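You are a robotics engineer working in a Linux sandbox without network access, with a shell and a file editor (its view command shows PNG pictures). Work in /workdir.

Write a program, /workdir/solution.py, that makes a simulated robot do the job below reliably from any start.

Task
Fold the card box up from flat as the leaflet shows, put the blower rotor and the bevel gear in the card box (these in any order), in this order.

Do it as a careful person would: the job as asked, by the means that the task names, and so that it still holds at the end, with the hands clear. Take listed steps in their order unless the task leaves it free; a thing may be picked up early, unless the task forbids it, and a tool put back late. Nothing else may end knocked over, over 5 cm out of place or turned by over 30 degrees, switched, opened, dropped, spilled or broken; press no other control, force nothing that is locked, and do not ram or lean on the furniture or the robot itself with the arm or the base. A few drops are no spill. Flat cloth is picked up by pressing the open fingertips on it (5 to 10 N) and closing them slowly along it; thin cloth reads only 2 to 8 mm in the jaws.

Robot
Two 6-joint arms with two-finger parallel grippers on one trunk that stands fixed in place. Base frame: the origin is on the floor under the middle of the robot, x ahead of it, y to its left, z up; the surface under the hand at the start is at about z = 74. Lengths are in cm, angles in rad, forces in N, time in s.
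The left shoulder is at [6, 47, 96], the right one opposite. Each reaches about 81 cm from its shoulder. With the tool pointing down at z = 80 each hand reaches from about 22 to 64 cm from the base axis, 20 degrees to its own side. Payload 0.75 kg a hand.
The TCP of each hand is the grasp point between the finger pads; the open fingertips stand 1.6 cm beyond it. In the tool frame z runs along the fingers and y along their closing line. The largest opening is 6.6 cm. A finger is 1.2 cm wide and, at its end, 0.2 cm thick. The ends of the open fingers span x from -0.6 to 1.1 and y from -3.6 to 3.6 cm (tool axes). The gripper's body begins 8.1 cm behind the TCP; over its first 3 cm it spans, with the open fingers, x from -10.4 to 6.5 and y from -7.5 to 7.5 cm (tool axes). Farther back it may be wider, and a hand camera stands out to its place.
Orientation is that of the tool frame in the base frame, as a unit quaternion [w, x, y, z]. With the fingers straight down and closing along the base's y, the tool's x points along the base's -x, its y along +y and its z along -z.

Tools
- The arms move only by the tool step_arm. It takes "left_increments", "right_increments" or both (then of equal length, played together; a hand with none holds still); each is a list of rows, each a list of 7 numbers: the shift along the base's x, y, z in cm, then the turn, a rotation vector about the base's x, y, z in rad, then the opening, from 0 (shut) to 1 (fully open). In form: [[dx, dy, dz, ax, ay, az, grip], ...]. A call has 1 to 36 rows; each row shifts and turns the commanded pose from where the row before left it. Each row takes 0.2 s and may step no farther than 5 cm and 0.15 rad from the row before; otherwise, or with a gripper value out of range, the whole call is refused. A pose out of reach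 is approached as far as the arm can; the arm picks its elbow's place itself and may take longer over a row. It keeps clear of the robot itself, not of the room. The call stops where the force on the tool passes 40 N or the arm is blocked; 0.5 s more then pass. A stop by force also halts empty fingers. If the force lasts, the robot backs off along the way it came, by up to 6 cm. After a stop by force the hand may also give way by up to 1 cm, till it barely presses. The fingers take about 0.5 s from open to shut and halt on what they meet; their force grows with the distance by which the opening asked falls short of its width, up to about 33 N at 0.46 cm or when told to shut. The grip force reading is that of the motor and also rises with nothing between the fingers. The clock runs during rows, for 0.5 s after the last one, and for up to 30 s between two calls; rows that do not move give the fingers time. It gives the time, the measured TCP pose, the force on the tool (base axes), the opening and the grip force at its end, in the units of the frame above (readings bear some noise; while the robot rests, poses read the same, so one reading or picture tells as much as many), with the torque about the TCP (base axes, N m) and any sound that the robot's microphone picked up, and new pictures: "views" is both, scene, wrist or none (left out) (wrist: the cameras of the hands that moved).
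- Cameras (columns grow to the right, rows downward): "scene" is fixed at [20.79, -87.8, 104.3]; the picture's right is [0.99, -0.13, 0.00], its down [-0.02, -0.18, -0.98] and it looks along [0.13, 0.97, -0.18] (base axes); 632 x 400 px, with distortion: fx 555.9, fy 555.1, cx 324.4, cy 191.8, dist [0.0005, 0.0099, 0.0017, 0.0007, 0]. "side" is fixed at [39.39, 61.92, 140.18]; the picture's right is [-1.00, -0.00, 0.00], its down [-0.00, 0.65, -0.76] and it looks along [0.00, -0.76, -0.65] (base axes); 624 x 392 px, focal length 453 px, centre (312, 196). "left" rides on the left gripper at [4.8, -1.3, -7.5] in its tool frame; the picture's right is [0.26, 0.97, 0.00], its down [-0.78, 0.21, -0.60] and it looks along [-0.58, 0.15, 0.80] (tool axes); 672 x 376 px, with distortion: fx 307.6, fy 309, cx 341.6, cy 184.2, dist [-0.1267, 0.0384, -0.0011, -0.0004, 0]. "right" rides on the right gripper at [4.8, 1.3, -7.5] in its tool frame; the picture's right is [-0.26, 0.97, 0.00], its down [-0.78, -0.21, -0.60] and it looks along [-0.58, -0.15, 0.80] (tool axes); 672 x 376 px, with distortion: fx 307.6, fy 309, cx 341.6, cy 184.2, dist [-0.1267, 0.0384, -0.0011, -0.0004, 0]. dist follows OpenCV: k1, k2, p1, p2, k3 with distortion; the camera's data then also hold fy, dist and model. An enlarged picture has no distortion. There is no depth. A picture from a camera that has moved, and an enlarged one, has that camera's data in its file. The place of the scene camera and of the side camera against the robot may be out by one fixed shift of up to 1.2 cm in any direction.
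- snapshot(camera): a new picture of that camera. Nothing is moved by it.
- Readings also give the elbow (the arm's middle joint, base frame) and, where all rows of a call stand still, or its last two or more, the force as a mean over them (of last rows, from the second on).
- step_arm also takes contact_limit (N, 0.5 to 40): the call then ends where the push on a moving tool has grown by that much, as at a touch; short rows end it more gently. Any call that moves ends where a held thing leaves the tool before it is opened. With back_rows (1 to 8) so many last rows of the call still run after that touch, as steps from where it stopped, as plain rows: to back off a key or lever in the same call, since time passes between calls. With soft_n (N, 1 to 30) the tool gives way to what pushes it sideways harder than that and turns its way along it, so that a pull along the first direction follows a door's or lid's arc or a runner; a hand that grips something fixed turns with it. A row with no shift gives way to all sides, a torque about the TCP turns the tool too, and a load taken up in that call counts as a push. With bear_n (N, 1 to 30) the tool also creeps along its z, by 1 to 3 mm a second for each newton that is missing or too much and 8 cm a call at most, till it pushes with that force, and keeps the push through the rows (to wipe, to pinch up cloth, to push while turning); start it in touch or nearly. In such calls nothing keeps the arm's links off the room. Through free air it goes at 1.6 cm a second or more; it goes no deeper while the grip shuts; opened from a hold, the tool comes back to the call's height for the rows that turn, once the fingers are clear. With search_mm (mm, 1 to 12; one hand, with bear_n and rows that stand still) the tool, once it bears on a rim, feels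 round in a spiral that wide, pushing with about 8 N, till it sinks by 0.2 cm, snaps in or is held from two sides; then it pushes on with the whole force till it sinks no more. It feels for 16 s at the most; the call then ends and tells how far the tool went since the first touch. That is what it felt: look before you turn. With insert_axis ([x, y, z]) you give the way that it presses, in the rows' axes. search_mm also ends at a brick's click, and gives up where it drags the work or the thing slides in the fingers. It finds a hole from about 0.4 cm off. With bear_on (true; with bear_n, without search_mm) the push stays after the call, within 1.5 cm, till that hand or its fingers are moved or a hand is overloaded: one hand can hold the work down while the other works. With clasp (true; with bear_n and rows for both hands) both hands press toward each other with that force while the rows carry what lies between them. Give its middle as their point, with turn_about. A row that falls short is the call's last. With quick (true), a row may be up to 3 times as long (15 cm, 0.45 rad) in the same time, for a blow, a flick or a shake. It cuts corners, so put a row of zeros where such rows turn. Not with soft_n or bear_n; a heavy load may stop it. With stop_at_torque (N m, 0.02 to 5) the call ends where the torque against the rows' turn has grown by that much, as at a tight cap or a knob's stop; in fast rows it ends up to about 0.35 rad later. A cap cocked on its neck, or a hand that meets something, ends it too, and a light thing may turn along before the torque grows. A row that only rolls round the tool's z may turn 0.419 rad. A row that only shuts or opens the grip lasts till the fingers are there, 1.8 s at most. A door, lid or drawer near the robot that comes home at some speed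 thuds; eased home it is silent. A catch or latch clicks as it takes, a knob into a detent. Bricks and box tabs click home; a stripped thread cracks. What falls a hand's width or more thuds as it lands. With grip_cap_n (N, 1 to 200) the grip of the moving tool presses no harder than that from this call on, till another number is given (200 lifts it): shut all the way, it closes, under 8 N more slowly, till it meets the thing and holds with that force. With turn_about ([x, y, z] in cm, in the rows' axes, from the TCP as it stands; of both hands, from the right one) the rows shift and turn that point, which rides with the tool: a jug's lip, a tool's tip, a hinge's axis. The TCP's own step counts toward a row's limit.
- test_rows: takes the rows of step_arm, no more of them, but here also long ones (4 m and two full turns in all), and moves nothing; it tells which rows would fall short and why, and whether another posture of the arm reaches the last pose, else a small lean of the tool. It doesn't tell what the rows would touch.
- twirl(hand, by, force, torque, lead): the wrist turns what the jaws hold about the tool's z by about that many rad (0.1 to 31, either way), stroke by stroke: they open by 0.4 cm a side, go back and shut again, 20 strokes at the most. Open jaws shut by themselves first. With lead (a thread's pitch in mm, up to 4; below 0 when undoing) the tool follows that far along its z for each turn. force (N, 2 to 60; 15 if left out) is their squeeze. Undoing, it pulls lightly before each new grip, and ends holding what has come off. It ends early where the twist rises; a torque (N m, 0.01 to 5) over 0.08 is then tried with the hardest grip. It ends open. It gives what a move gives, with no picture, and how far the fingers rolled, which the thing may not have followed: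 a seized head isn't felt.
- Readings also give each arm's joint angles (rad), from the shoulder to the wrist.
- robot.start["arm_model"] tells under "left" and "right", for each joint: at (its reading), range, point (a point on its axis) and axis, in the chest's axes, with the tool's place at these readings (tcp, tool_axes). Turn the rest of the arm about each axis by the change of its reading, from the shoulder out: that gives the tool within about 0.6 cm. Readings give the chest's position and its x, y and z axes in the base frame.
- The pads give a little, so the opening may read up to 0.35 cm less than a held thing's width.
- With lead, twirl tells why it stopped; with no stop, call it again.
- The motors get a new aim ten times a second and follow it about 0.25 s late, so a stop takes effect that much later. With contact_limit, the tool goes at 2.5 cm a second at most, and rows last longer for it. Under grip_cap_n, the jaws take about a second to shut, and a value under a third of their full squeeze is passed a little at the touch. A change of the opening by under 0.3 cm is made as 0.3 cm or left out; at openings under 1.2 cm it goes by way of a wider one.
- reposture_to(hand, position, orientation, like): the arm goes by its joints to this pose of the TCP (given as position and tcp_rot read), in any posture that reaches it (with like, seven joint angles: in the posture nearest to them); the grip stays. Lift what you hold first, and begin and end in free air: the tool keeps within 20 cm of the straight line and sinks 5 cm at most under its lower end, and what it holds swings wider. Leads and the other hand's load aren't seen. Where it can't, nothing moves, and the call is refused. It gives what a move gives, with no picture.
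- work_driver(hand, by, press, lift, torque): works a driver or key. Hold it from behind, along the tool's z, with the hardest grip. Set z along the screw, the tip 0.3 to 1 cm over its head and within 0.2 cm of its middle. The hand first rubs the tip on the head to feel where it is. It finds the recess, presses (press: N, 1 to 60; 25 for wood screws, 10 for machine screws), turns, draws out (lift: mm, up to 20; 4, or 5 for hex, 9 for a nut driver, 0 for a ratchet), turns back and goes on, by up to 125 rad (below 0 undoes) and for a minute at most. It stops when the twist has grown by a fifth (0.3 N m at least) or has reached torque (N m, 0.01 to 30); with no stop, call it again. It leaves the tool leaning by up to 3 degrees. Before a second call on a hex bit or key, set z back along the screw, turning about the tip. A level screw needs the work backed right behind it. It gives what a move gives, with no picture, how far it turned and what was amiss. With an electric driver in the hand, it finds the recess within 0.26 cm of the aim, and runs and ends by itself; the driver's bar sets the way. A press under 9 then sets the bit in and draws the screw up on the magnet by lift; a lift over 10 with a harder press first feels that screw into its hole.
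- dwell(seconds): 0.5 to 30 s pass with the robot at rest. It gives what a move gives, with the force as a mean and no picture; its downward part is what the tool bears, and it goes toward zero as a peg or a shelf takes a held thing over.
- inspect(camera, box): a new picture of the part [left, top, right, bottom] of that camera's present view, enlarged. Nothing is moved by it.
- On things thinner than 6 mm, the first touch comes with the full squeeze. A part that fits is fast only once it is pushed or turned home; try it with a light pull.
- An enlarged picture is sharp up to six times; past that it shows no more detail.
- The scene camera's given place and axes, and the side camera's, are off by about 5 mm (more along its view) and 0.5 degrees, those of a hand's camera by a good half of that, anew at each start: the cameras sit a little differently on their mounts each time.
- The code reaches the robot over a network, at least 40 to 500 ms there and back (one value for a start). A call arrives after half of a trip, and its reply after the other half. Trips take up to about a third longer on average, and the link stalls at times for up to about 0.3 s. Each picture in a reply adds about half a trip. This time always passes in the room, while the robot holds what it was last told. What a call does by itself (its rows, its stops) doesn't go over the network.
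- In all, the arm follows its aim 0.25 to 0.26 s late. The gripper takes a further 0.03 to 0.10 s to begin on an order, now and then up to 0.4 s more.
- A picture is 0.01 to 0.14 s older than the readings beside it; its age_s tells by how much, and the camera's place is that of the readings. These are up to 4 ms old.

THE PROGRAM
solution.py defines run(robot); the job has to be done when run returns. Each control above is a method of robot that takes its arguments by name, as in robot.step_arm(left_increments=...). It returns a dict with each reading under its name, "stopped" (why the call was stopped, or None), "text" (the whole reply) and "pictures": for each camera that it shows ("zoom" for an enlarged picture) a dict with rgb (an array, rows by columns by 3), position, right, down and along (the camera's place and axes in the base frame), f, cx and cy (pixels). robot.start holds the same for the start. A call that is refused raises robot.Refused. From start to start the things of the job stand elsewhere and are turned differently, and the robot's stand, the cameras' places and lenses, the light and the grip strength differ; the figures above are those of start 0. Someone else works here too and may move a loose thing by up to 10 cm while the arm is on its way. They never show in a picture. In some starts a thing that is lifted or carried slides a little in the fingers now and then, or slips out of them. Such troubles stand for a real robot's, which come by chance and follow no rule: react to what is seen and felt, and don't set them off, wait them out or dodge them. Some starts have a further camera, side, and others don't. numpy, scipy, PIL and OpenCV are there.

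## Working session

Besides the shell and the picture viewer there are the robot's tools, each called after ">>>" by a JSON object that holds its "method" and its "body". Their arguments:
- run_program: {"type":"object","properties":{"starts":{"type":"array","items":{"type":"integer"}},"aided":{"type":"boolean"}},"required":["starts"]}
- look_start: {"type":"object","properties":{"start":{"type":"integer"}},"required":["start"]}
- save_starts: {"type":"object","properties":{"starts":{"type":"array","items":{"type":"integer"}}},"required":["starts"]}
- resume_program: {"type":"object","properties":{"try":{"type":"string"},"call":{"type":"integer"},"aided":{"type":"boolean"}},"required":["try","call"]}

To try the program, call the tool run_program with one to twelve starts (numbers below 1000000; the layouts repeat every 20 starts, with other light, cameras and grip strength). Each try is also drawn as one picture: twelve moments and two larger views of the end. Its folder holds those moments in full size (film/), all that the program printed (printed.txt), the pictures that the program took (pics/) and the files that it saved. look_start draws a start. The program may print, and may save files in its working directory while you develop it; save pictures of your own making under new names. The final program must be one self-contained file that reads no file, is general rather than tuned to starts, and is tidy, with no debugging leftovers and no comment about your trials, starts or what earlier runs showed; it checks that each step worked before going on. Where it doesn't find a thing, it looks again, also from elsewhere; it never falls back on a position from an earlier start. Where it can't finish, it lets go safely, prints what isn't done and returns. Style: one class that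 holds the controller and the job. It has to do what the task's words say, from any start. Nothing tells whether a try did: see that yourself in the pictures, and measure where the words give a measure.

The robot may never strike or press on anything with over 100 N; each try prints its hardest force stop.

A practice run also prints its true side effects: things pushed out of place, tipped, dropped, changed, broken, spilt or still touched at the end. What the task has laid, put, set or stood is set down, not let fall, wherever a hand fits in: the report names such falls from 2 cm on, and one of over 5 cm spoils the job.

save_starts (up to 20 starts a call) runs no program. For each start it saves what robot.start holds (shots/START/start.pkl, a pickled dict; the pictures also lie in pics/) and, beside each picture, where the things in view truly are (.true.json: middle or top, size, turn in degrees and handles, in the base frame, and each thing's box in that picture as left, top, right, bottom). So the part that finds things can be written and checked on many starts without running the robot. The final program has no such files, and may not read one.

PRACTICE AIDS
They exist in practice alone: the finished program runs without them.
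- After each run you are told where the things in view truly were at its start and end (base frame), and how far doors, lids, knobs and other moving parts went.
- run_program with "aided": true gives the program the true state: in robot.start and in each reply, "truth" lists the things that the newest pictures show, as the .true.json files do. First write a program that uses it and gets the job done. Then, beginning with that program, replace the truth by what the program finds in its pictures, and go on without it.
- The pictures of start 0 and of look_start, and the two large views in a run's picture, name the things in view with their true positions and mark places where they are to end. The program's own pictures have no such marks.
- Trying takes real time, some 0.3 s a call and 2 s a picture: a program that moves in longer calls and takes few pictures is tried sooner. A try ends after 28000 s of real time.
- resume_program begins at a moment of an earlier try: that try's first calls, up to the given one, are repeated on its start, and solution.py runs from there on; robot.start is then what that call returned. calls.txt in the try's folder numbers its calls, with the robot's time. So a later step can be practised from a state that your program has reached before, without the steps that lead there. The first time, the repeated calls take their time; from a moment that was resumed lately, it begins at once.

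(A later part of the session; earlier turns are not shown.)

View /workdir/v/a.png

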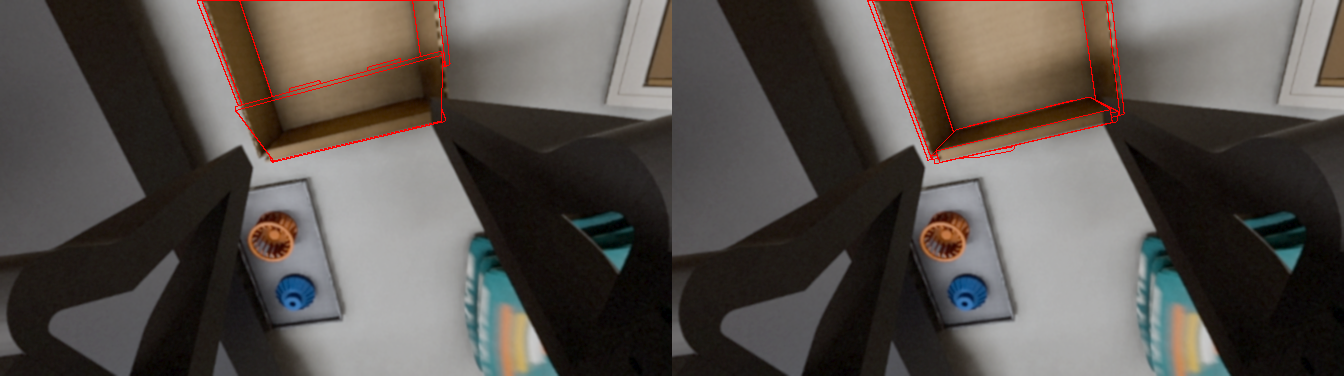

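```bash
cd /workdir; sed -n '/STEP 20/,/pick_part/p' runs/079_start1/log.txt | grep -v "^   m" | cut -c1-170 | sed 's/F8[0-9] B[0-9]* rf[0-9]* lf[0-9]* rb[0-9]* lb[0-9]*//' | grep -E "shut|down|top|#|STEP"; echo; sed -n '/fold_ear/,/square/p' runs/079_start7/log.txt | cut -c1-200 | grep -E "STEP|look"; sed -n '/fold_ear/,/square/p' runs/079_start5/log.txt | cut -c1-200 | grep -E "STEP|look"
```

```text
STEP 20 roll_flap -1 call 320 t508 |  Ro90 Rt79 Ri100 box[33.  12.3 -1. ] t0
 shut t518 r [  0.  -10.3   1.3] F [-0. -3.  3.] op 0.8/34 |  Ro90 Rt80 Ri100 box[33.  12.4 -1. ] t0
  # ['heard: click, click']
 down t520 r [  0.  -10.3   1.1] F [ 1.  4. 17.] op 0.9/12 |  Ro90 Rt80 Ri100 box[33.  12.4 -1. ] t0
 top t530 r [ 0.  -9.8  6.4] F [ 2.  6. 19.] op 0.0/24 |  Ro90 Rt82 Ri97 box[33.  12.3 -1. ] t0
STEP 21 crease_flap 1 call 335 t532 |  Ro90 Rt83 Ri96 box[33.  12.3 -1. ] t0
STEP 22 roll_flap 1 call 358 t574 |  Ro90 Rt83 Ri96 Lo50 Lt19 Li1 box[32.6 10.1 -1. ] t0
 shut t592 l [ 0.2 10.   1.7] F [ 2. -4.  7.] op 0.8/33 |  Ro90 Rt83 Ri96 Lo90 Lt75 Li105 box[32.7 10.2 -2. ] t0
  # ['heard: click, click']
 down t594 l [ 0.2 10.   1.2] F [ 2. -3. 13.] op 0.9/9 |  Ro90 Rt83 Ri96 Lo90 Lt81 Li99 box[32.7 10.2 -2. ] t0
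 top t605 l [-0.1  9.5  6.3] F [ 2. -3. 21.] op 0.0/26 |  Ro90 Rt83 Ri96 Lo90 Lt88 Li91 box[32.8 10.2 -2. ] t0
STEP 23 pick_part blower rotor call 378 t607 |  Ro90 Rt83 Ri96 Lo90 Lt89 Li91 box[32.8 10.2 -2. ] t0

STEP 9 fold_ear -1 1 call 148 t214 | F84 B86 rf-1 lf-1 rb-9 lb-9 box[39. 16.  0.] t0
 look25 l 16+205/82 box [0.4 0.2 0.1] dz 0.08 w [-2.3 -1.3  2.3] F81 B86 rb-8 lb-8
 look26 l 17+160/76 28+167/69 59+166/65 box [0.1 0.1 0.4] dz -0.03 w [-2.1 -0.9  2.3] F76 B86 lf86 rb-8 lb-8
STEP 10 fold_ear 1 1 call 161 t241 | F79 B86 rf-1 lf88 rb-9 lb-9 box[39.4 16.2 -2. ] t0
 look27 l 22+156/125 box [0.1 0.1 0.3] dz -0.05 w [-2.1 -1.   2.3] F76 B86 lf85 rb-8 lb-8
 look28 l 17+177/107 18+189/103 33+189/93 box [0.4 0.2 0.7] dz -0.14 w [-1.7 -1.2  2.3] F76 B79 lf85 rb-8 lb84
STEP 11 fold_ear -1 -1 call 173 t268 | F79 B77 rf-1 lf88 rb-9 lb88 box[39.4 16.2 -2. ] t0
 look29 l 18+170/109 box [0.2 0.1 0.3] dz -0.02 w [-1.6 -1.1  2.3] F76 B79 lf85 rb-8 lb84
 look30 r 19+214/81 box [-0.5  0.3  1.3] dz -0.23 w [-1.4 -2.3  3.4] F77 B85 lf85 rb-8 lb84
 look31 r 16+237/84 25+236/79 57+238/72 box [-0.6  0.5  1.6] dz -0.18 w [-0.7 -2.1  3.4] F77 B85 rf87 lf85 rb-8 lb84
STEP 12 fold_ear 1 -1 call 192 t306 | F78 B88 rf89 lf88 rb-9 lb88 box[37.8 17.3  0. ] t0
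 look32 r 17+196/127 box [-0.5  0.5  2. ] dz -0.24 w [-0.7 -2.1  3.4] F76 B88 rf89 lf85 rb-8 lb84
 look33 r 11+212/112 13+213/113 15+213/102 box [-0.5  0.8  2.7] dz -0.32 w [-0.1 -2.5  3.4] F76 B86 rf89 lf85 rb44 lb84
STEP 13 fold_ear 1 -1 call 206 t336 | F78 B89 rf89 lf88 rb95 lb88 Lo0 box[31.8 16.7 -3. ] t0
 look34 r 12+217/103 box [-0.4  0.9  1.7] dz -0.26 w [ 0.2 -2.6  3.4] F76 B86 rf88 lf85 rb44 lb84
 look35 r 13+215/107 14+218/110 15+215/101 box [-0.5  1.   2.1] dz -0.24 w [ 0.6 -2.6  3.3] F76 B86 rf88 lf85 rb45 lb84
STEP 14 fold_ear 1 -1 call 219 t362 | F78 B89 rf89 lf88 rb95 lb88 Lo0 box[31.8 16.7 -2. ] t0
 look36 r 14+218/100 box [-0.5  0.9  2. ] dz -0.15 w [ 0.4 -2.6  3.3] F76 B87 rf87 lf85 rb45 lb84
 look37 r 12+211/106 14+213/107 16+210/96 box [-0.4  1.   2.2] dz -0.18 w [ 0.5 -2.6  3.3] F76 B86 rf87 lf85 rb45 lb84
STEP 15 fold_ear 1 -1 call 232 t390 | F78 B89 rf89 lf88 rb95 lb88 Lo0 box[31.7 16.7 -2. ] t0
 look38 r 11+214/96 box [-0.4  0.9  1.9] dz -0.16 w [ 0.5 -2.5  3.3] F75 B87 rf87 lf85 rb45 lb84
 look39 r 15+210/114 13+208/107 17+208/99 box [-0.4  0.9  1.9] dz -0.23 w [ 0.2 -2.6  3.3] F75 B88 rf87 lf85 rb91 lb84
STEP 16 square_walls -1 call 245 t417 | F78 B89 rf89 lf88 rb95 lb88 Lo0 box[31.7 16.7 -2. ] t0
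STEP 10 fold_ear -1 1 call 177 t233 | F85 B87 rf-4 lf-4 rb-13 lb-13 box[39.4 16.6 -3. ] t0
 look27 l 16+197/87 box [ 0.5 -0.3  1.1] dz -0.10 w [ 0.4 -2.3  1.5] F81 B87 rf-8 lf-3 rb-8 lb-8
 look28 l 15+180/79 25+189/72 56+187/67 box [ 0.3 -0.2  1.3] dz -0.17 w [ 0.6 -1.9  1.5] F77 B87 rf-8 lf85 rb-8 lb-8
STEP 11 fold_ear 1 1 call 191 t261 | F80 B87 rf-4 lf90 rb-13 lb-13 box[39.6 16.6 -4. ] t0
 look29 l 18+147/130 box [ 0.4 -0.4  1. ] dz -0.19 w [ 0.6 -1.8  1.5] F76 B88 rf-8 lf87 rb-8 lb-12
 look30 l 14+171/108 16+176/105 29+175/96 box [ 0.5 -0.3  1.4] dz -0.28 w [ 1.1 -2.1  1.5] F76 B81 rf-8 lf87 rb-8 lb84
STEP 12 fold_ear -1 -1 call 203 t288 | F80 B79 rf-4 lf90 rb-13 lb91 box[39.6 16.6 -4. ] t0
 look31 l 16+159/112 box [ 0.4 -0.3  1.7] dz -0.26 w [ 1.1 -1.7  1.5] F75 B81 rf-8 lf87 rb-8 lb84
 look32 r 54+200/90 box [-1.   0.3  5.1] dz -0.57 w [-3.5 -5.   7.7] F76 B85 rf-4 lf87 rb-8 lb84
 look33 r 63+199/82 77+199/75 107+199/70 box [-1.3  0.7  6.4] dz -0.42 w [-2.6 -4.5  7.6] F75 B85 rf83 lf87 rb-8 lb84
STEP 13 fold_ear 1 -1 call 222 t324 | F77 B88 rf92 lf90 rb-13 lb91 box[37.7 17.5 -2. ] t0
 look34 r 31+200/127 box [-1.   0.2  5.9] dz -0.44 w [-2.3 -4.6  7.6] F73 B88 rf85 lf87 rb-12 lb84
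 look35 r 28+211/103 30+213/106 31+212/98 box [-1.   0.4  5.9] dz -0.46 w [-2.3 -5.1  7.6] F73 B88 rf85 lf87 rb45 lb84
STEP 14 fold_ear 1 -1 call 236 t353 | F77 B88 rf92 lf90 rb91 lb91 Lo1 box[32.4 16.5 -7. ] t0
 look36 r 27+213/103 box [-0.9  0.4  5.8] dz -0.43 w [-2.3 -5.4  7.6] F72 B89 rf85 lf87 rb45 lb84
 look37 r 30+215/106 29+213/100 32+213/99 box [-0.7  0.5  6. ] dz -0.40 w [-2.  -5.8  7.6] F72 B89 rf85 lf87 rb90 lb84
STEP 15 square_walls -1 call 249 t381 | F77 B88 rf92 lf90 rb93 lb91 Lo1 box[32.3 16.5 -7. ] t0
```

```bash
cd /workdir; ls; wc -l p1.py p2.py p3.py dbg.py; cat mk.sh; cat p1.py
```

```text
__pycache__
cal.py
cal2.py
cal3.py
cat.py
ctl.py
dbg.py
draw.py
e1.py
e2.py
ed.py
fing.py
job.py
kin.py
last.sh
lay.py
lib.py
mk.sh
mont.py
off.py
old
p1.py
p2.py
p2_076.bak
p3.py
p3_076.bak
pics
rect.py
runs
shots
solution.py
start0
sum.sh
t1.py
t10.py
t11.py
t12.py
t13.py
t14.py
t15.py
t16.py
t17.py
t18.py
t19.py
t2.py
t20.py
t3.py
t4.py
t5.py
t6.py
t7.py
t8.py
t9.py
v
vis.py
  153 p1.py
  258 p2.py
  855 p3.py
   90 dbg.py
 1356 total
#!/bin/bash
# [R=run:start:step] [OPT="dict(...)"] mk.sh [extra files]
cd /workdir; cat p1.py p2.py p3.py dbg.py $@ > solution.py
[ -n "$OPT" ] && echo "OPT=$OPT" >> solution.py
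if [ -n "$R" ]; then python3 - >> solution.py <<P
import base64,zlib,glob,sys,pickle
n,st,name="$R".split(':'); f=f'runs/{int(n):03d}_start{st}/state_{name}.pkl'; b=open(f,'rb').read()
print("\nSTATE=%r"%base64.b64encode(zlib.compress(b))); print(f.split('/')[1],'call',pickle.loads(b)[1],file=sys.stderr)
P
fi
python3 -m py_compile solution.py; python3 -m pyflakes solution.py 2>/dev/null; date
"""Fold a card box up from its flat blank, then put the blower rotor and the bevel gear in it.

The hands' cameras are matched against a model of the blank, which gives the box's pose, the angle of every
crease and the hands' own errors. The next step is always chosen from what was last seen.
Lengths are in cm, forces in N and angles in degrees.
"""
import collections
import contextlib
import copy
import itertools
import math
from types import SimpleNamespace

import cv2
import numpy as np
from scipy.ndimage import map_coordinates
from scipy.spatial.transform import Rotation

TABLE, TABLE_EDGE = 74.0, 25.0
HALF_CARD = 0.15
TIP = np.array([0.37, 0.0, 1.6])
OPEN = 6.6
HANDS = ("left", "right")
EX, EY, EZ = np.eye(3)


def sin(degrees):
    return math.sin(math.radians(degrees))


def cos(degrees):
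    return math.cos(math.radians(degrees))


def turn(axis, degrees):
    return Rotation.from_rotvec(np.multiply(axis, math.radians(degrees))).as_matrix()


def rotvec(matrix):
    return Rotation.from_matrix(matrix).as_rotvec()


def from_rotvec(vector):
    return Rotation.from_rotvec(vector).as_matrix()


def from_quaternion(q):
    return Rotation.from_quat([q[1], q[2], q[3], q[0]]).as_matrix()


def unit(v):
    v = np.asarray(v, float)
    return v / np.maximum(np.linalg.norm(v, axis=-1, keepdims=True), 1e-9)


# ---- The blank. Its frame: x across, y along, z up from the table. ----

def wall(side):
    return 1 + (side > 0)


def ear(side, end):
    return 3 + 2 * (side > 0) + (end > 0)


def outer(end):
    return 7 + 3 * (end > 0)


def build_panels():
    """Each panel: parent, hinge point, hinge axis, convex outline, which edges are cut."""
    panels = [None] * 13

    def add(index, parent, pivot, axis, outline, cut, sx=1, sy=1):
        points = np.array([(x * sx, y * sy, HALF_CARD) for x, y in outline])
        panels[index] = (parent, np.array([*pivot, HALF_CARD]), np.array(axis, float), points, cut)

    add(0, -1, (0, 0), EZ, [(-6.65, -10.8), (6.65, -10.8), (6.65, 10.8), (-6.65, 10.8)], ())
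    for s in (-1, 1):
        add(wall(s), 0, (6.65 * s, 0), -s * EY, [(6.65, -10.5), (12.9, -10.5), (12.9, 10.5), (6.65, 10.5)], (1,), s)
        for e in (-1, 1):
            outline = [(6.95, 10.5), (12.72, 10.5), (12.45, 14.2), (11.15, 16.63), (7.3, 16.63), (6.95, 16.3)]
            add(ear(s, e), wall(s), (0, 10.5 * e), e * EX, outline, (1, 2, 3, 4, 5), s, e)
        strips = ((10.8, 17.1, 6.73, 6.73), (17.1, 17.8, 6.33, 6.3), (17.8, 23.77, 6.3, 6.02))
        for k, (near, far, w0, w1) in enumerate(strips):
            add(outer(s) + k, outer(s) + k - 1 if k else 0, (0, near * s), s * EX,
                [(-w0, near), (w0, near), (w1, far), (-w1, far)], (1, 2, 3) if k == 2 else (1, 3), 1, s)
    return panels


PANELS = build_panels()
SLOTS = [np.array([3.47 * s, 10.155 * e]) for s in (-1, 1) for e in (-1, 1)]
SLOT_HALF = np.array([1.39, 0.225])


def build_outline():
    """Bounding planes of every panel, and points spread along all their edges."""
    planes, rim = [], []
    for index, (_, _, _, points, cut) in enumerate(PANELS):
        rows = [(*EZ, 2 * HALF_CARD, 1), (*-EZ, 0, 1)]
        for k, (a, b) in enumerate(zip(points, np.roll(points, -1, 0))):
            along = unit(b - a)
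            out = np.cross(along, EZ)
            out *= np.sign(out @ (a - points.mean(0)))
            bulge = 0 if k in cut else 0.1
            rows.append((*out, out @ a + bulge, 2 if k in cut else 1))
            count = int(np.linalg.norm(b - a) / 0.55)
            for t in (np.arange(count) + 0.5) / max(count, 1):
                p = a + (b - a) * t + bulge * out
                if not (abs(p[1]) > 23.7 and 1.9 < abs(p[0]) < 5):
                    rim += [(index, *(p + face * HALF_CARD * EZ), *along) for face in (-1, 1)]
        planes.append(np.array(rows))
    for slot in SLOTS:
        for s in (-1, 1):
            rim += [(0, slot[0] + x, slot[1] + s * SLOT_HALF[1], 2 * HALF_CARD, *EX) for x in (-0.9, -0.3, 0.3, 0.9)]
            rim.append((0, slot[0] + s * SLOT_HALF[0], slot[1], 2 * HALF_CARD, *EY))
    rim = np.array(rim)
    return planes, rim[:, 0].astype(int), rim[:, 1:4], rim[:, 4:]


PLANES, RIM_PANEL, RIM_POINT, RIM_ALONG = build_outline()
CARRIES = np.eye(13, dtype=bool)
for _child in range(1, 13):
    CARRIES[:, _child] |= CARRIES[:, PANELS[_child][0]]


def place_panels(box, angles):
    """Rotation and shift of each panel for a box pose (x, y, heading) and hinge angles, in degrees."""
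    rotations, shifts = [turn(EZ, box[2])], [np.array([box[0], box[1], TABLE])]
    for (parent, pivot, axis, _, _), angle in zip(PANELS[1:], angles[1:]):
        r = turn(axis, angle)
        shifts.append(shifts[parent] + rotations[parent] @ (pivot - r @ pivot))
        rotations.append(rotations[parent] @ r)
    return np.array(rotations), np.array(shifts)


def cast(placed, eye, rays):
    """What each ray meets first (0 nothing, 1 a card face, 2 a cut edge), how far along it, and on which panel."""
    label, depth, panel = np.zeros(len(rays), int), np.full(len(rays), np.inf), np.full(len(rays), -1)
    for index, (r, t, planes) in enumerate(zip(*placed, PLANES)):
        start, way = (eye - t) @ r, rays @ r
        slope = way @ planes[:, :3].T
        reach = (planes[:, 3] - planes[:, :3] @ start) / np.where(abs(slope) < 1e-9, 1e-9, slope)
        entries = np.where(slope < 0, reach, -np.inf)
        enter, leave = entries.max(1), np.where(slope >= 0, reach, np.inf).min(1)
        hit = (enter < leave) & (enter > 0) & (enter < depth)
        if index == 0:
            spot = (start + way * np.where(hit, enter, 0)[:, None])[:, :2]
            hit &= ~(abs(abs(spot) - SLOTS[-1]) < SLOT_HALF).all(1)
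        label[hit], depth[hit], panel[hit] = planes[entries.argmax(1), 4][hit], enter[hit], index
    return label, depth, panel
```

```bash
cd /workdir; cat p2.py
```

```text
# ---- Pictures ----

RADII = (40, 30, 20, 14, 10, 6, 4, 3)
PARTS = {"blower rotor": ((2.2, 0), (2.2, 2.6)), "bevel gear": ((2.05, 0), (2.05, 0.8), (0.8, 2.4))}  # radius, height
PART_FOOT = 0.35


def make_view(picture, white=(1, 1, 1)):
    """An undistorted picture in neutral colours, with its camera."""
    K = np.array([[picture["f"], 0, picture["cx"]], [0, picture.get("fy", picture["f"]), picture["cy"]], [0, 0, 1.0]])
    rgb = np.ascontiguousarray(picture["rgb"], np.uint8)
    if picture.get("dist") is not None:
        rgb = cv2.undistort(rgb, K, np.array(picture["dist"], float))
    u, _, vt = np.linalg.svd(np.c_[picture["right"], picture["down"], picture["along"]])
    view = SimpleNamespace(K=K, eye=np.array(picture["position"], float), axes=u @ vt, valid=np.zeros(rgb.shape[:2], np.uint8))
    view.valid[2:-2, 2:-2] = 1
    sort_colours(view, cv2.GaussianBlur(rgb.astype(np.float32), (0, 0), 0.7) / np.float32(white))
    return view


def sort_colours(view, rgb):
    red, green, blue = rgb.transpose(2, 0, 1)
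    view.rgb, view.light = rgb, rgb.mean(2)
    view.warm, view.tint = np.maximum(red - blue, 0), (red - blue) / (red + blue + 12)
    orange = (red - green > 0.6 * (red - blue)) & (red - green > 0.18 * red + 4)
    view.parts = dict(zip(PARTS, (orange, (blue - red > 0.25 * blue + 4) & (blue - green > 0.15 * blue + 2))))
    view.teal = (green - red > 0.2 * green + 4) & (blue < 1.15 * green)
    view.card = (view.tint > 0.115) & (red > 42) & (green > 0.62 * red) & (green < 0.97 * red) & ~orange
    view.bare = (abs(view.tint) < 0.085) & (view.light > 50)


def table_colour(view):
    """The colour cast of the grey table in front of the robot."""
    v, u = np.nonzero(view.valid)
    rgb, ground = view.rgb[v, u], on_level(view, np.c_[u, v], 0)
    grey = (rgb.min(1) > 0.77 * rgb.max(1)) & (rgb.min(1) > 45) & (abs(ground[:, :2] - [34, 0]) < [18, 50]).all(1)
    colour = np.median(rgb[grey], 0) if grey.sum() > 500 else np.ones(3)
    return colour / colour.mean()


def project(view, points):
    q = (points - view.eye) @ view.axes @ view.K.T
    return q[..., :2] / np.maximum(q[..., 2:], 1e-3)


def rays(view, pixels):
    return np.concatenate([pixels, np.ones_like(pixels[..., :1])], -1) @ (view.axes @ np.linalg.inv(view.K)).T


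def on_level(view, pixels, height):
    """Where the rays through these pixels are at this height over the table."""
    way = rays(view, pixels)
    return view.eye + way * ((TABLE + height - view.eye[2]) / np.minimum(way[..., 2:], -1e-3))


def usable(view, pixels):
    u, v = np.round(np.clip(pixels, -1, 1e4)).astype(int).T
    height, width = view.valid.shape
    return view.valid[np.clip(v, 0, height - 1), np.clip(u, 0, width - 1)].T > 0


def sample(image, points):
    return map_coordinates(image, [points[..., 1], points[..., 0]], order=1, mode="nearest")


def shift_view(view, offset, rotation):
    """Move a camera, and turn it about its hand's fingertips."""
    r = from_rotvec(rotation)
    view.eye, view.axes = view.pivot + offset + r @ (view.eye - view.pivot), r @ view.axes
    view.pivot, view.offset, view.twist = view.pivot + offset, view.offset + offset, r @ view.twist


def mount_view(view, tips, rotation, eye, axes, opening):
    """Put the camera on a hand at this pose, and blank out that hand's fingers."""
    view.eye, view.axes = eye, axes
    for s in (-1, 1):
        corners = [(x, s * (opening / 2 + y), z) for x, y, z in
                   ((-0.2, 0, 1.65), (0.95, 0, 1.65), (0.95, 0.2, 1.65), (-2.2, 0.2, -4.5), (2.25, 0.2, -4.5),
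                    (2.25, 2.75, -4.5), (1.6, 1.5, -1.4), (0, 4.5, -4.5), (-2.4, 0.2, -7), (1.5, 0.2, -7), (1, 5, -7))]
        hull = cv2.convexHull(np.int32(np.clip(project(view, np.array(corners)), -5000, 5000)))
        cv2.fillConvexPoly(view.valid, hull, 0)
        cv2.polylines(view.valid, [hull], True, 0, 5)
    view.pivot, view.eye, view.axes = tips, tips + rotation @ (eye - TIP), rotation @ axes


def finger_edges(opening):
    edges = []
    for s in (-1, 1):
        y = s * opening / 2
        edges += [((-0.12, y, 1.6), (0.86, y, 1.6)), ((-0.12, y, 1.6), (-1.27, y + 0.28 * s, -1.9)),
                  ((0.86, y + 0.08 * s, 1.6), (1.49, y + 1.31 * s, -1.4))]
    return np.array(edges)


def find_mount(view, eye, axes, opening):
    """The hand camera's true place in the tool frame, from where the fingertips show."""
    light = cv2.GaussianBlur(np.minimum(view.rgb.max(2), 110), (0, 0), 0.7)
    grid = np.array(list(itertools.product(range(-6, 7), repeat=3)))
    for step in (0.12, 0.025):
        eyes = eye + grid * step
        q = (finger_edges(opening) - eyes[:, None, None]) @ axes @ view.K.T
        q = q[..., :2] / q[..., 2:]
        a, b = q[:, :, 0], q[:, :, 1]
        normal = unit((b - a)[..., ::-1] * [1, -1])
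        middle = q.reshape(len(eyes), 2, 6, 2).mean(2).repeat(3, 1)
        normal = 1.2 * (normal * np.sign((((a + b) / 2 - middle) * normal).sum(-1, keepdims=True)))[:, :, None]
        points = a[:, :, None] + (b - a)[:, :, None] * np.linspace(0.1, 0.9, 8)[:, None]
        eye = eyes[(sample(light, points + normal) - sample(light, points - normal)).mean((1, 2)).argmax()]
    return eye


def match_edges(view, placed, radius):
    """Pair the model's visible card borders with borders in the picture, up to `radius` pixels away."""
    r, t = placed[0][RIM_PANEL], placed[1][RIM_PANEL]
    points = np.einsum("nij,nj->ni", r, RIM_POINT) + t
    pixels = project(view, points)
    along = unit(project(view, points + 0.05 * np.einsum("nij,nj->ni", r, RIM_ALONG)) - pixels)
    keep = np.flatnonzero(usable(view, pixels) & ((points - view.eye) @ view.axes[:, 2] > 3))
    points, pixels, along = points[keep], pixels[keep], along[keep]
    normal = along[:, ::-1] * [1, -1]
    seen = cast(placed, view.eye, points - view.eye)[1] > 1 - 0.25 / np.linalg.norm(points - view.eye, axis=1)
    labels = np.array([cast(placed, view.eye, rays(view, pixels + d * normal))[0] for d in (-4, -2, -1.1, -0.4, 0.4, 1.1, 2, 4)])
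    forward, backward = (((row[1:4] == 1).all(0) & (row[4:6] != 1).all(0)) | ((row[:4] == 2).all(0) & (row[4:] == 0).all(0))
                         for row in (labels, labels[::-1]))
    normal[backward] *= -1
    outline = cast(placed, view.eye, rays(view, pixels + np.clip(radius / 2, 3, 10) * normal))[0] == 0
    chosen = seen & (forward | backward) & (outline | (radius <= 6))
    keep, points, pixels, along, normal, outline = (a[chosen] for a in (keep, points, pixels, along, normal, outline))
    steps = np.arange(-radius - 3, radius + 3.1, 0.5)
    line = pixels[:, None] + normal[:, None] * steps[:, None]
    warm, tint = (sum(sample(image, line + k * along[:, None]) for k in (-2, 0, 2)) / 3 for image in (view.warm, view.tint))
    inside, beyond = (warm[:, 2:-10] + warm[:, 4:-8]) / 2, (warm[:, 8:-4] + warm[:, 9:-3]) / 2
    clear = usable(view, line)
    strength = (inside - beyond) / (inside + beyond + 15) * (tint[:, 2:-10] > 0.11) * clear[:, :-12] * clear[:, 12:]
    steps = steps[6:-6]
    slope = (warm[:, 5:-7] - warm[:, 7:-5]) / (inside + beyond + 15)
    score = np.where(strength > 0.12, np.minimum(strength, 0.3) + slope, 0) * np.exp(-0.5 * (steps / radius) ** 2)
    score *= 1 + outline[:, None] * (tint[:, 12:] < 0.1)
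    best = score.argmax(1)
    found = score[np.arange(len(best)), best] > 0
    global NEXP; NEXP = len(found)  #D
    return RIM_PANEL[keep][found], points[found], normal[found], steps[best][found]


def fit_box(view, box, angles, box_sd, angle_sd, hand_sd):
    """Refine the box's pose, its creases' angles and the pose error of the hand that took this view."""
    view, box, angles = copy.copy(view), np.array(box, float), np.array(angles, float)
    sd = np.concatenate([box_sd, angle_sd[1:], hand_sd]).astype(float)
    moved = np.zeros(len(sd))
    for radius in RADII:
        placed = place_panels(box, angles)
        panel, points, normal, error = match_edges(view, placed, radius)
        pixels = project(view, points)
        pull = np.stack([((project(view, points + 0.01 * e) - pixels) * normal).sum(1) / 0.01 for e in np.eye(3)], 1)
        jacobian = np.zeros((len(points), len(sd)))
        jacobian[:, :2] = pull[:, :2]
        for j, (_, pivot, axis, _, _) in enumerate(PANELS):
            lever = points - (placed[0][j] @ pivot + placed[1][j])
            jacobian[:, 2 + j] = np.cross(lever, pull) @ (placed[0][j] @ axis) * CARRIES[j, panel] * math.radians(1)
        jacobian[:, 15:] = -np.c_[pull, np.cross(points - view.pivot, pull) * math.radians(1)]
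        jacobian *= sd
        step = np.zeros(len(sd))
        for scale in (radius, radius / 2, radius / 3.5, radius / 3.5):
            weight = 1 / (1 + ((error - jacobian @ step) / scale) ** 2) ** 2 / (3 + radius / 2)
            normal_matrix = jacobian.T @ (jacobian * weight[:, None]) + np.eye(len(sd))
            step = np.linalg.solve(normal_matrix, jacobian.T @ (weight * error) - moved)
        moved += step
        change = step * sd
        box += change[:3]
        angles[1:] += change[3:15]
        shift_view(view, change[15:18], np.radians(change[18:]))
    wrong, uneven = mismatch(view, box, angles)
    edges = int((abs(error - jacobian @ step) < 1.5).sum())
    return SimpleNamespace(box=box, angles=angles, view=view, wrong=wrong, edges=edges, cost=wrong + uneven - edges / 2000)


def mismatch(view, box, angles):
    """How far the model is from explaining a picture: the share of its area that is off, and that of uneven shading."""
    height, width = view.valid.shape
    v, u = np.mgrid[2:height:4, 2:width:4]
    pixels = np.c_[u.ravel(), v.ravel()]
    ground = on_level(view, pixels, 0)
    near = (abs((ground[:, :2] - box[:2]) @ turn(EZ, box[2])[:2, :2]) < [16, 28]).all(1) & (ground[:, 0] > TABLE_EDGE)
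    label, _, panel = (a.reshape(u.shape) for a in cast(place_panels(box, angles), view.eye, rays(view, pixels)))
    card, bare = (mask[v, u] & (view.valid[v, u] > 0) for mask in (view.card, view.bare))
    patches = cv2.connectedComponents(np.uint8(card & (near.reshape(u.shape) | (label > 0))), connectivity=4)[1]
    card &= np.isin(patches, patches[card & (label > 0)])
    wrong, total = 20 + (card & (label == 0)).sum() + (bare & (label == 1)).sum(), 20 + card.sum()
    global DBG; DBG = (card & (label == 0)).sum() / total, (bare & (label == 1)).sum() / total  #D
    shades = [np.log(view.light[v, u][card & (panel == index)]) for index in range(13)]
    uneven = sum(np.minimum(((shade - np.median(shade)) / 0.4) ** 2, 1).sum() for shade in shades if len(shade) > 5)
    return wrong / total, uneven / total


def align_fits(fits):
    """One view cannot tell the box's heading from the hand's; the line between the places of two views can."""
    tips = np.array([complex(*fit.view.pivot[:2]) for fit in fits])
    seen = (tips - [complex(*fit.box[:2]) for fit in fits]) * np.exp([-1j * math.radians(fit.box[2]) for fit in fits])
    heading = np.angle((tips[1] - tips[0]) / (seen[1] - seen[0]))
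    middle = tips.mean() - seen.mean() * np.exp(1j * heading)
    for fit in fits:
        shift_view(fit.view, np.zeros(3), (heading - math.radians(fit.box[2])) * EZ)
        fit.box = np.array([middle.real, middle.imag, math.degrees(heading)])


def search_box(views, angles):
    """A few box poses, anywhere on the table, that put the most of the model's rim on card-coloured pixels."""
    rotations, shifts = place_panels((0, 0, 0), angles)
    points = np.einsum("nij,nj->ni", rotations[RIM_PANEL], RIM_POINT) + shifts[RIM_PANEL]
    middles = np.array([r @ panel[3].mean(0) + t for r, t, panel in zip(rotations, shifts, PANELS)])
    points = (points + 0.8 * unit(middles[RIM_PANEL] - points))[::7]
    grid = np.array([(x, y, 0) for x in range(14, 56) for y in range(-18, 42)])
    worths = [(view.card - 1.5 * view.bare) * view.valid for view in views]
    found = []
    for heading in range(-72, 73, 4):
        score = np.zeros(len(grid))
        for view, worth in zip(views, worths):
            pixels = project(view, grid[:, None] + points @ turn(EZ, heading).T)
            u, v = np.clip(pixels, 0, np.array(worth.shape[::-1]) - 1).astype(int).T
            score += worth[v, u].sum(0)
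        found.append((score.max(), *grid[score.argmax(), :2], heading))
    poses = []
    for _, *pose in sorted(found, reverse=True):
        if all(abs(pose[2] - better[2]) > 14 for better in poses):
            poses.append(pose)
    return poses[:2]


def middle_of(hull):
    moments = cv2.moments(hull)
    return np.array([moments["m10"], moments["m01"]]) / moments["m00"]


def find_part(view, name):
    """How well the best patch of a part's colour matches its outline (0 to 1), and where the part then stands."""
    rings = np.array([(r * cos(a), r * sin(a), TABLE + PART_FOOT + z) for r, z in PARTS[name] for a in range(0, 360, 15)])
    mask = cv2.morphologyEx(view.parts[name] * view.valid, cv2.MORPH_CLOSE, np.ones((5, 5), np.uint8))
    best = 0.0, None
    for contour in cv2.findContours(mask, cv2.RETR_EXTERNAL, cv2.CHAIN_APPROX_SIMPLE)[0]:
        hull = cv2.convexHull(np.float32(contour))
        if cv2.contourArea(hull) < 120:
            continue
        seen = on_level(view, middle_of(hull), 1.5) * [1, 1, 0]
        if not (10 < seen[0] < 62 and abs(seen[1]) < 62):
            continue
        place = seen
        for _ in range(3):
            model = cv2.convexHull(np.float32(project(view, rings + place)))
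            place = place + seen - on_level(view, middle_of(model), 1.5) * [1, 1, 0]
        shared = cv2.intersectConvexConvex(hull, model)[0]
        left, top, width, height = cv2.boundingRect(contour)
        cloth = view.teal[max(top - 4, 0):top + height + 4, max(left - 4, 0):left + width + 4].mean()
        score = shared / (cv2.contourArea(hull) + cv2.contourArea(model) - shared) - cloth
        if score > best[0]:
            best = score, place + TABLE * EZ
    return best
```

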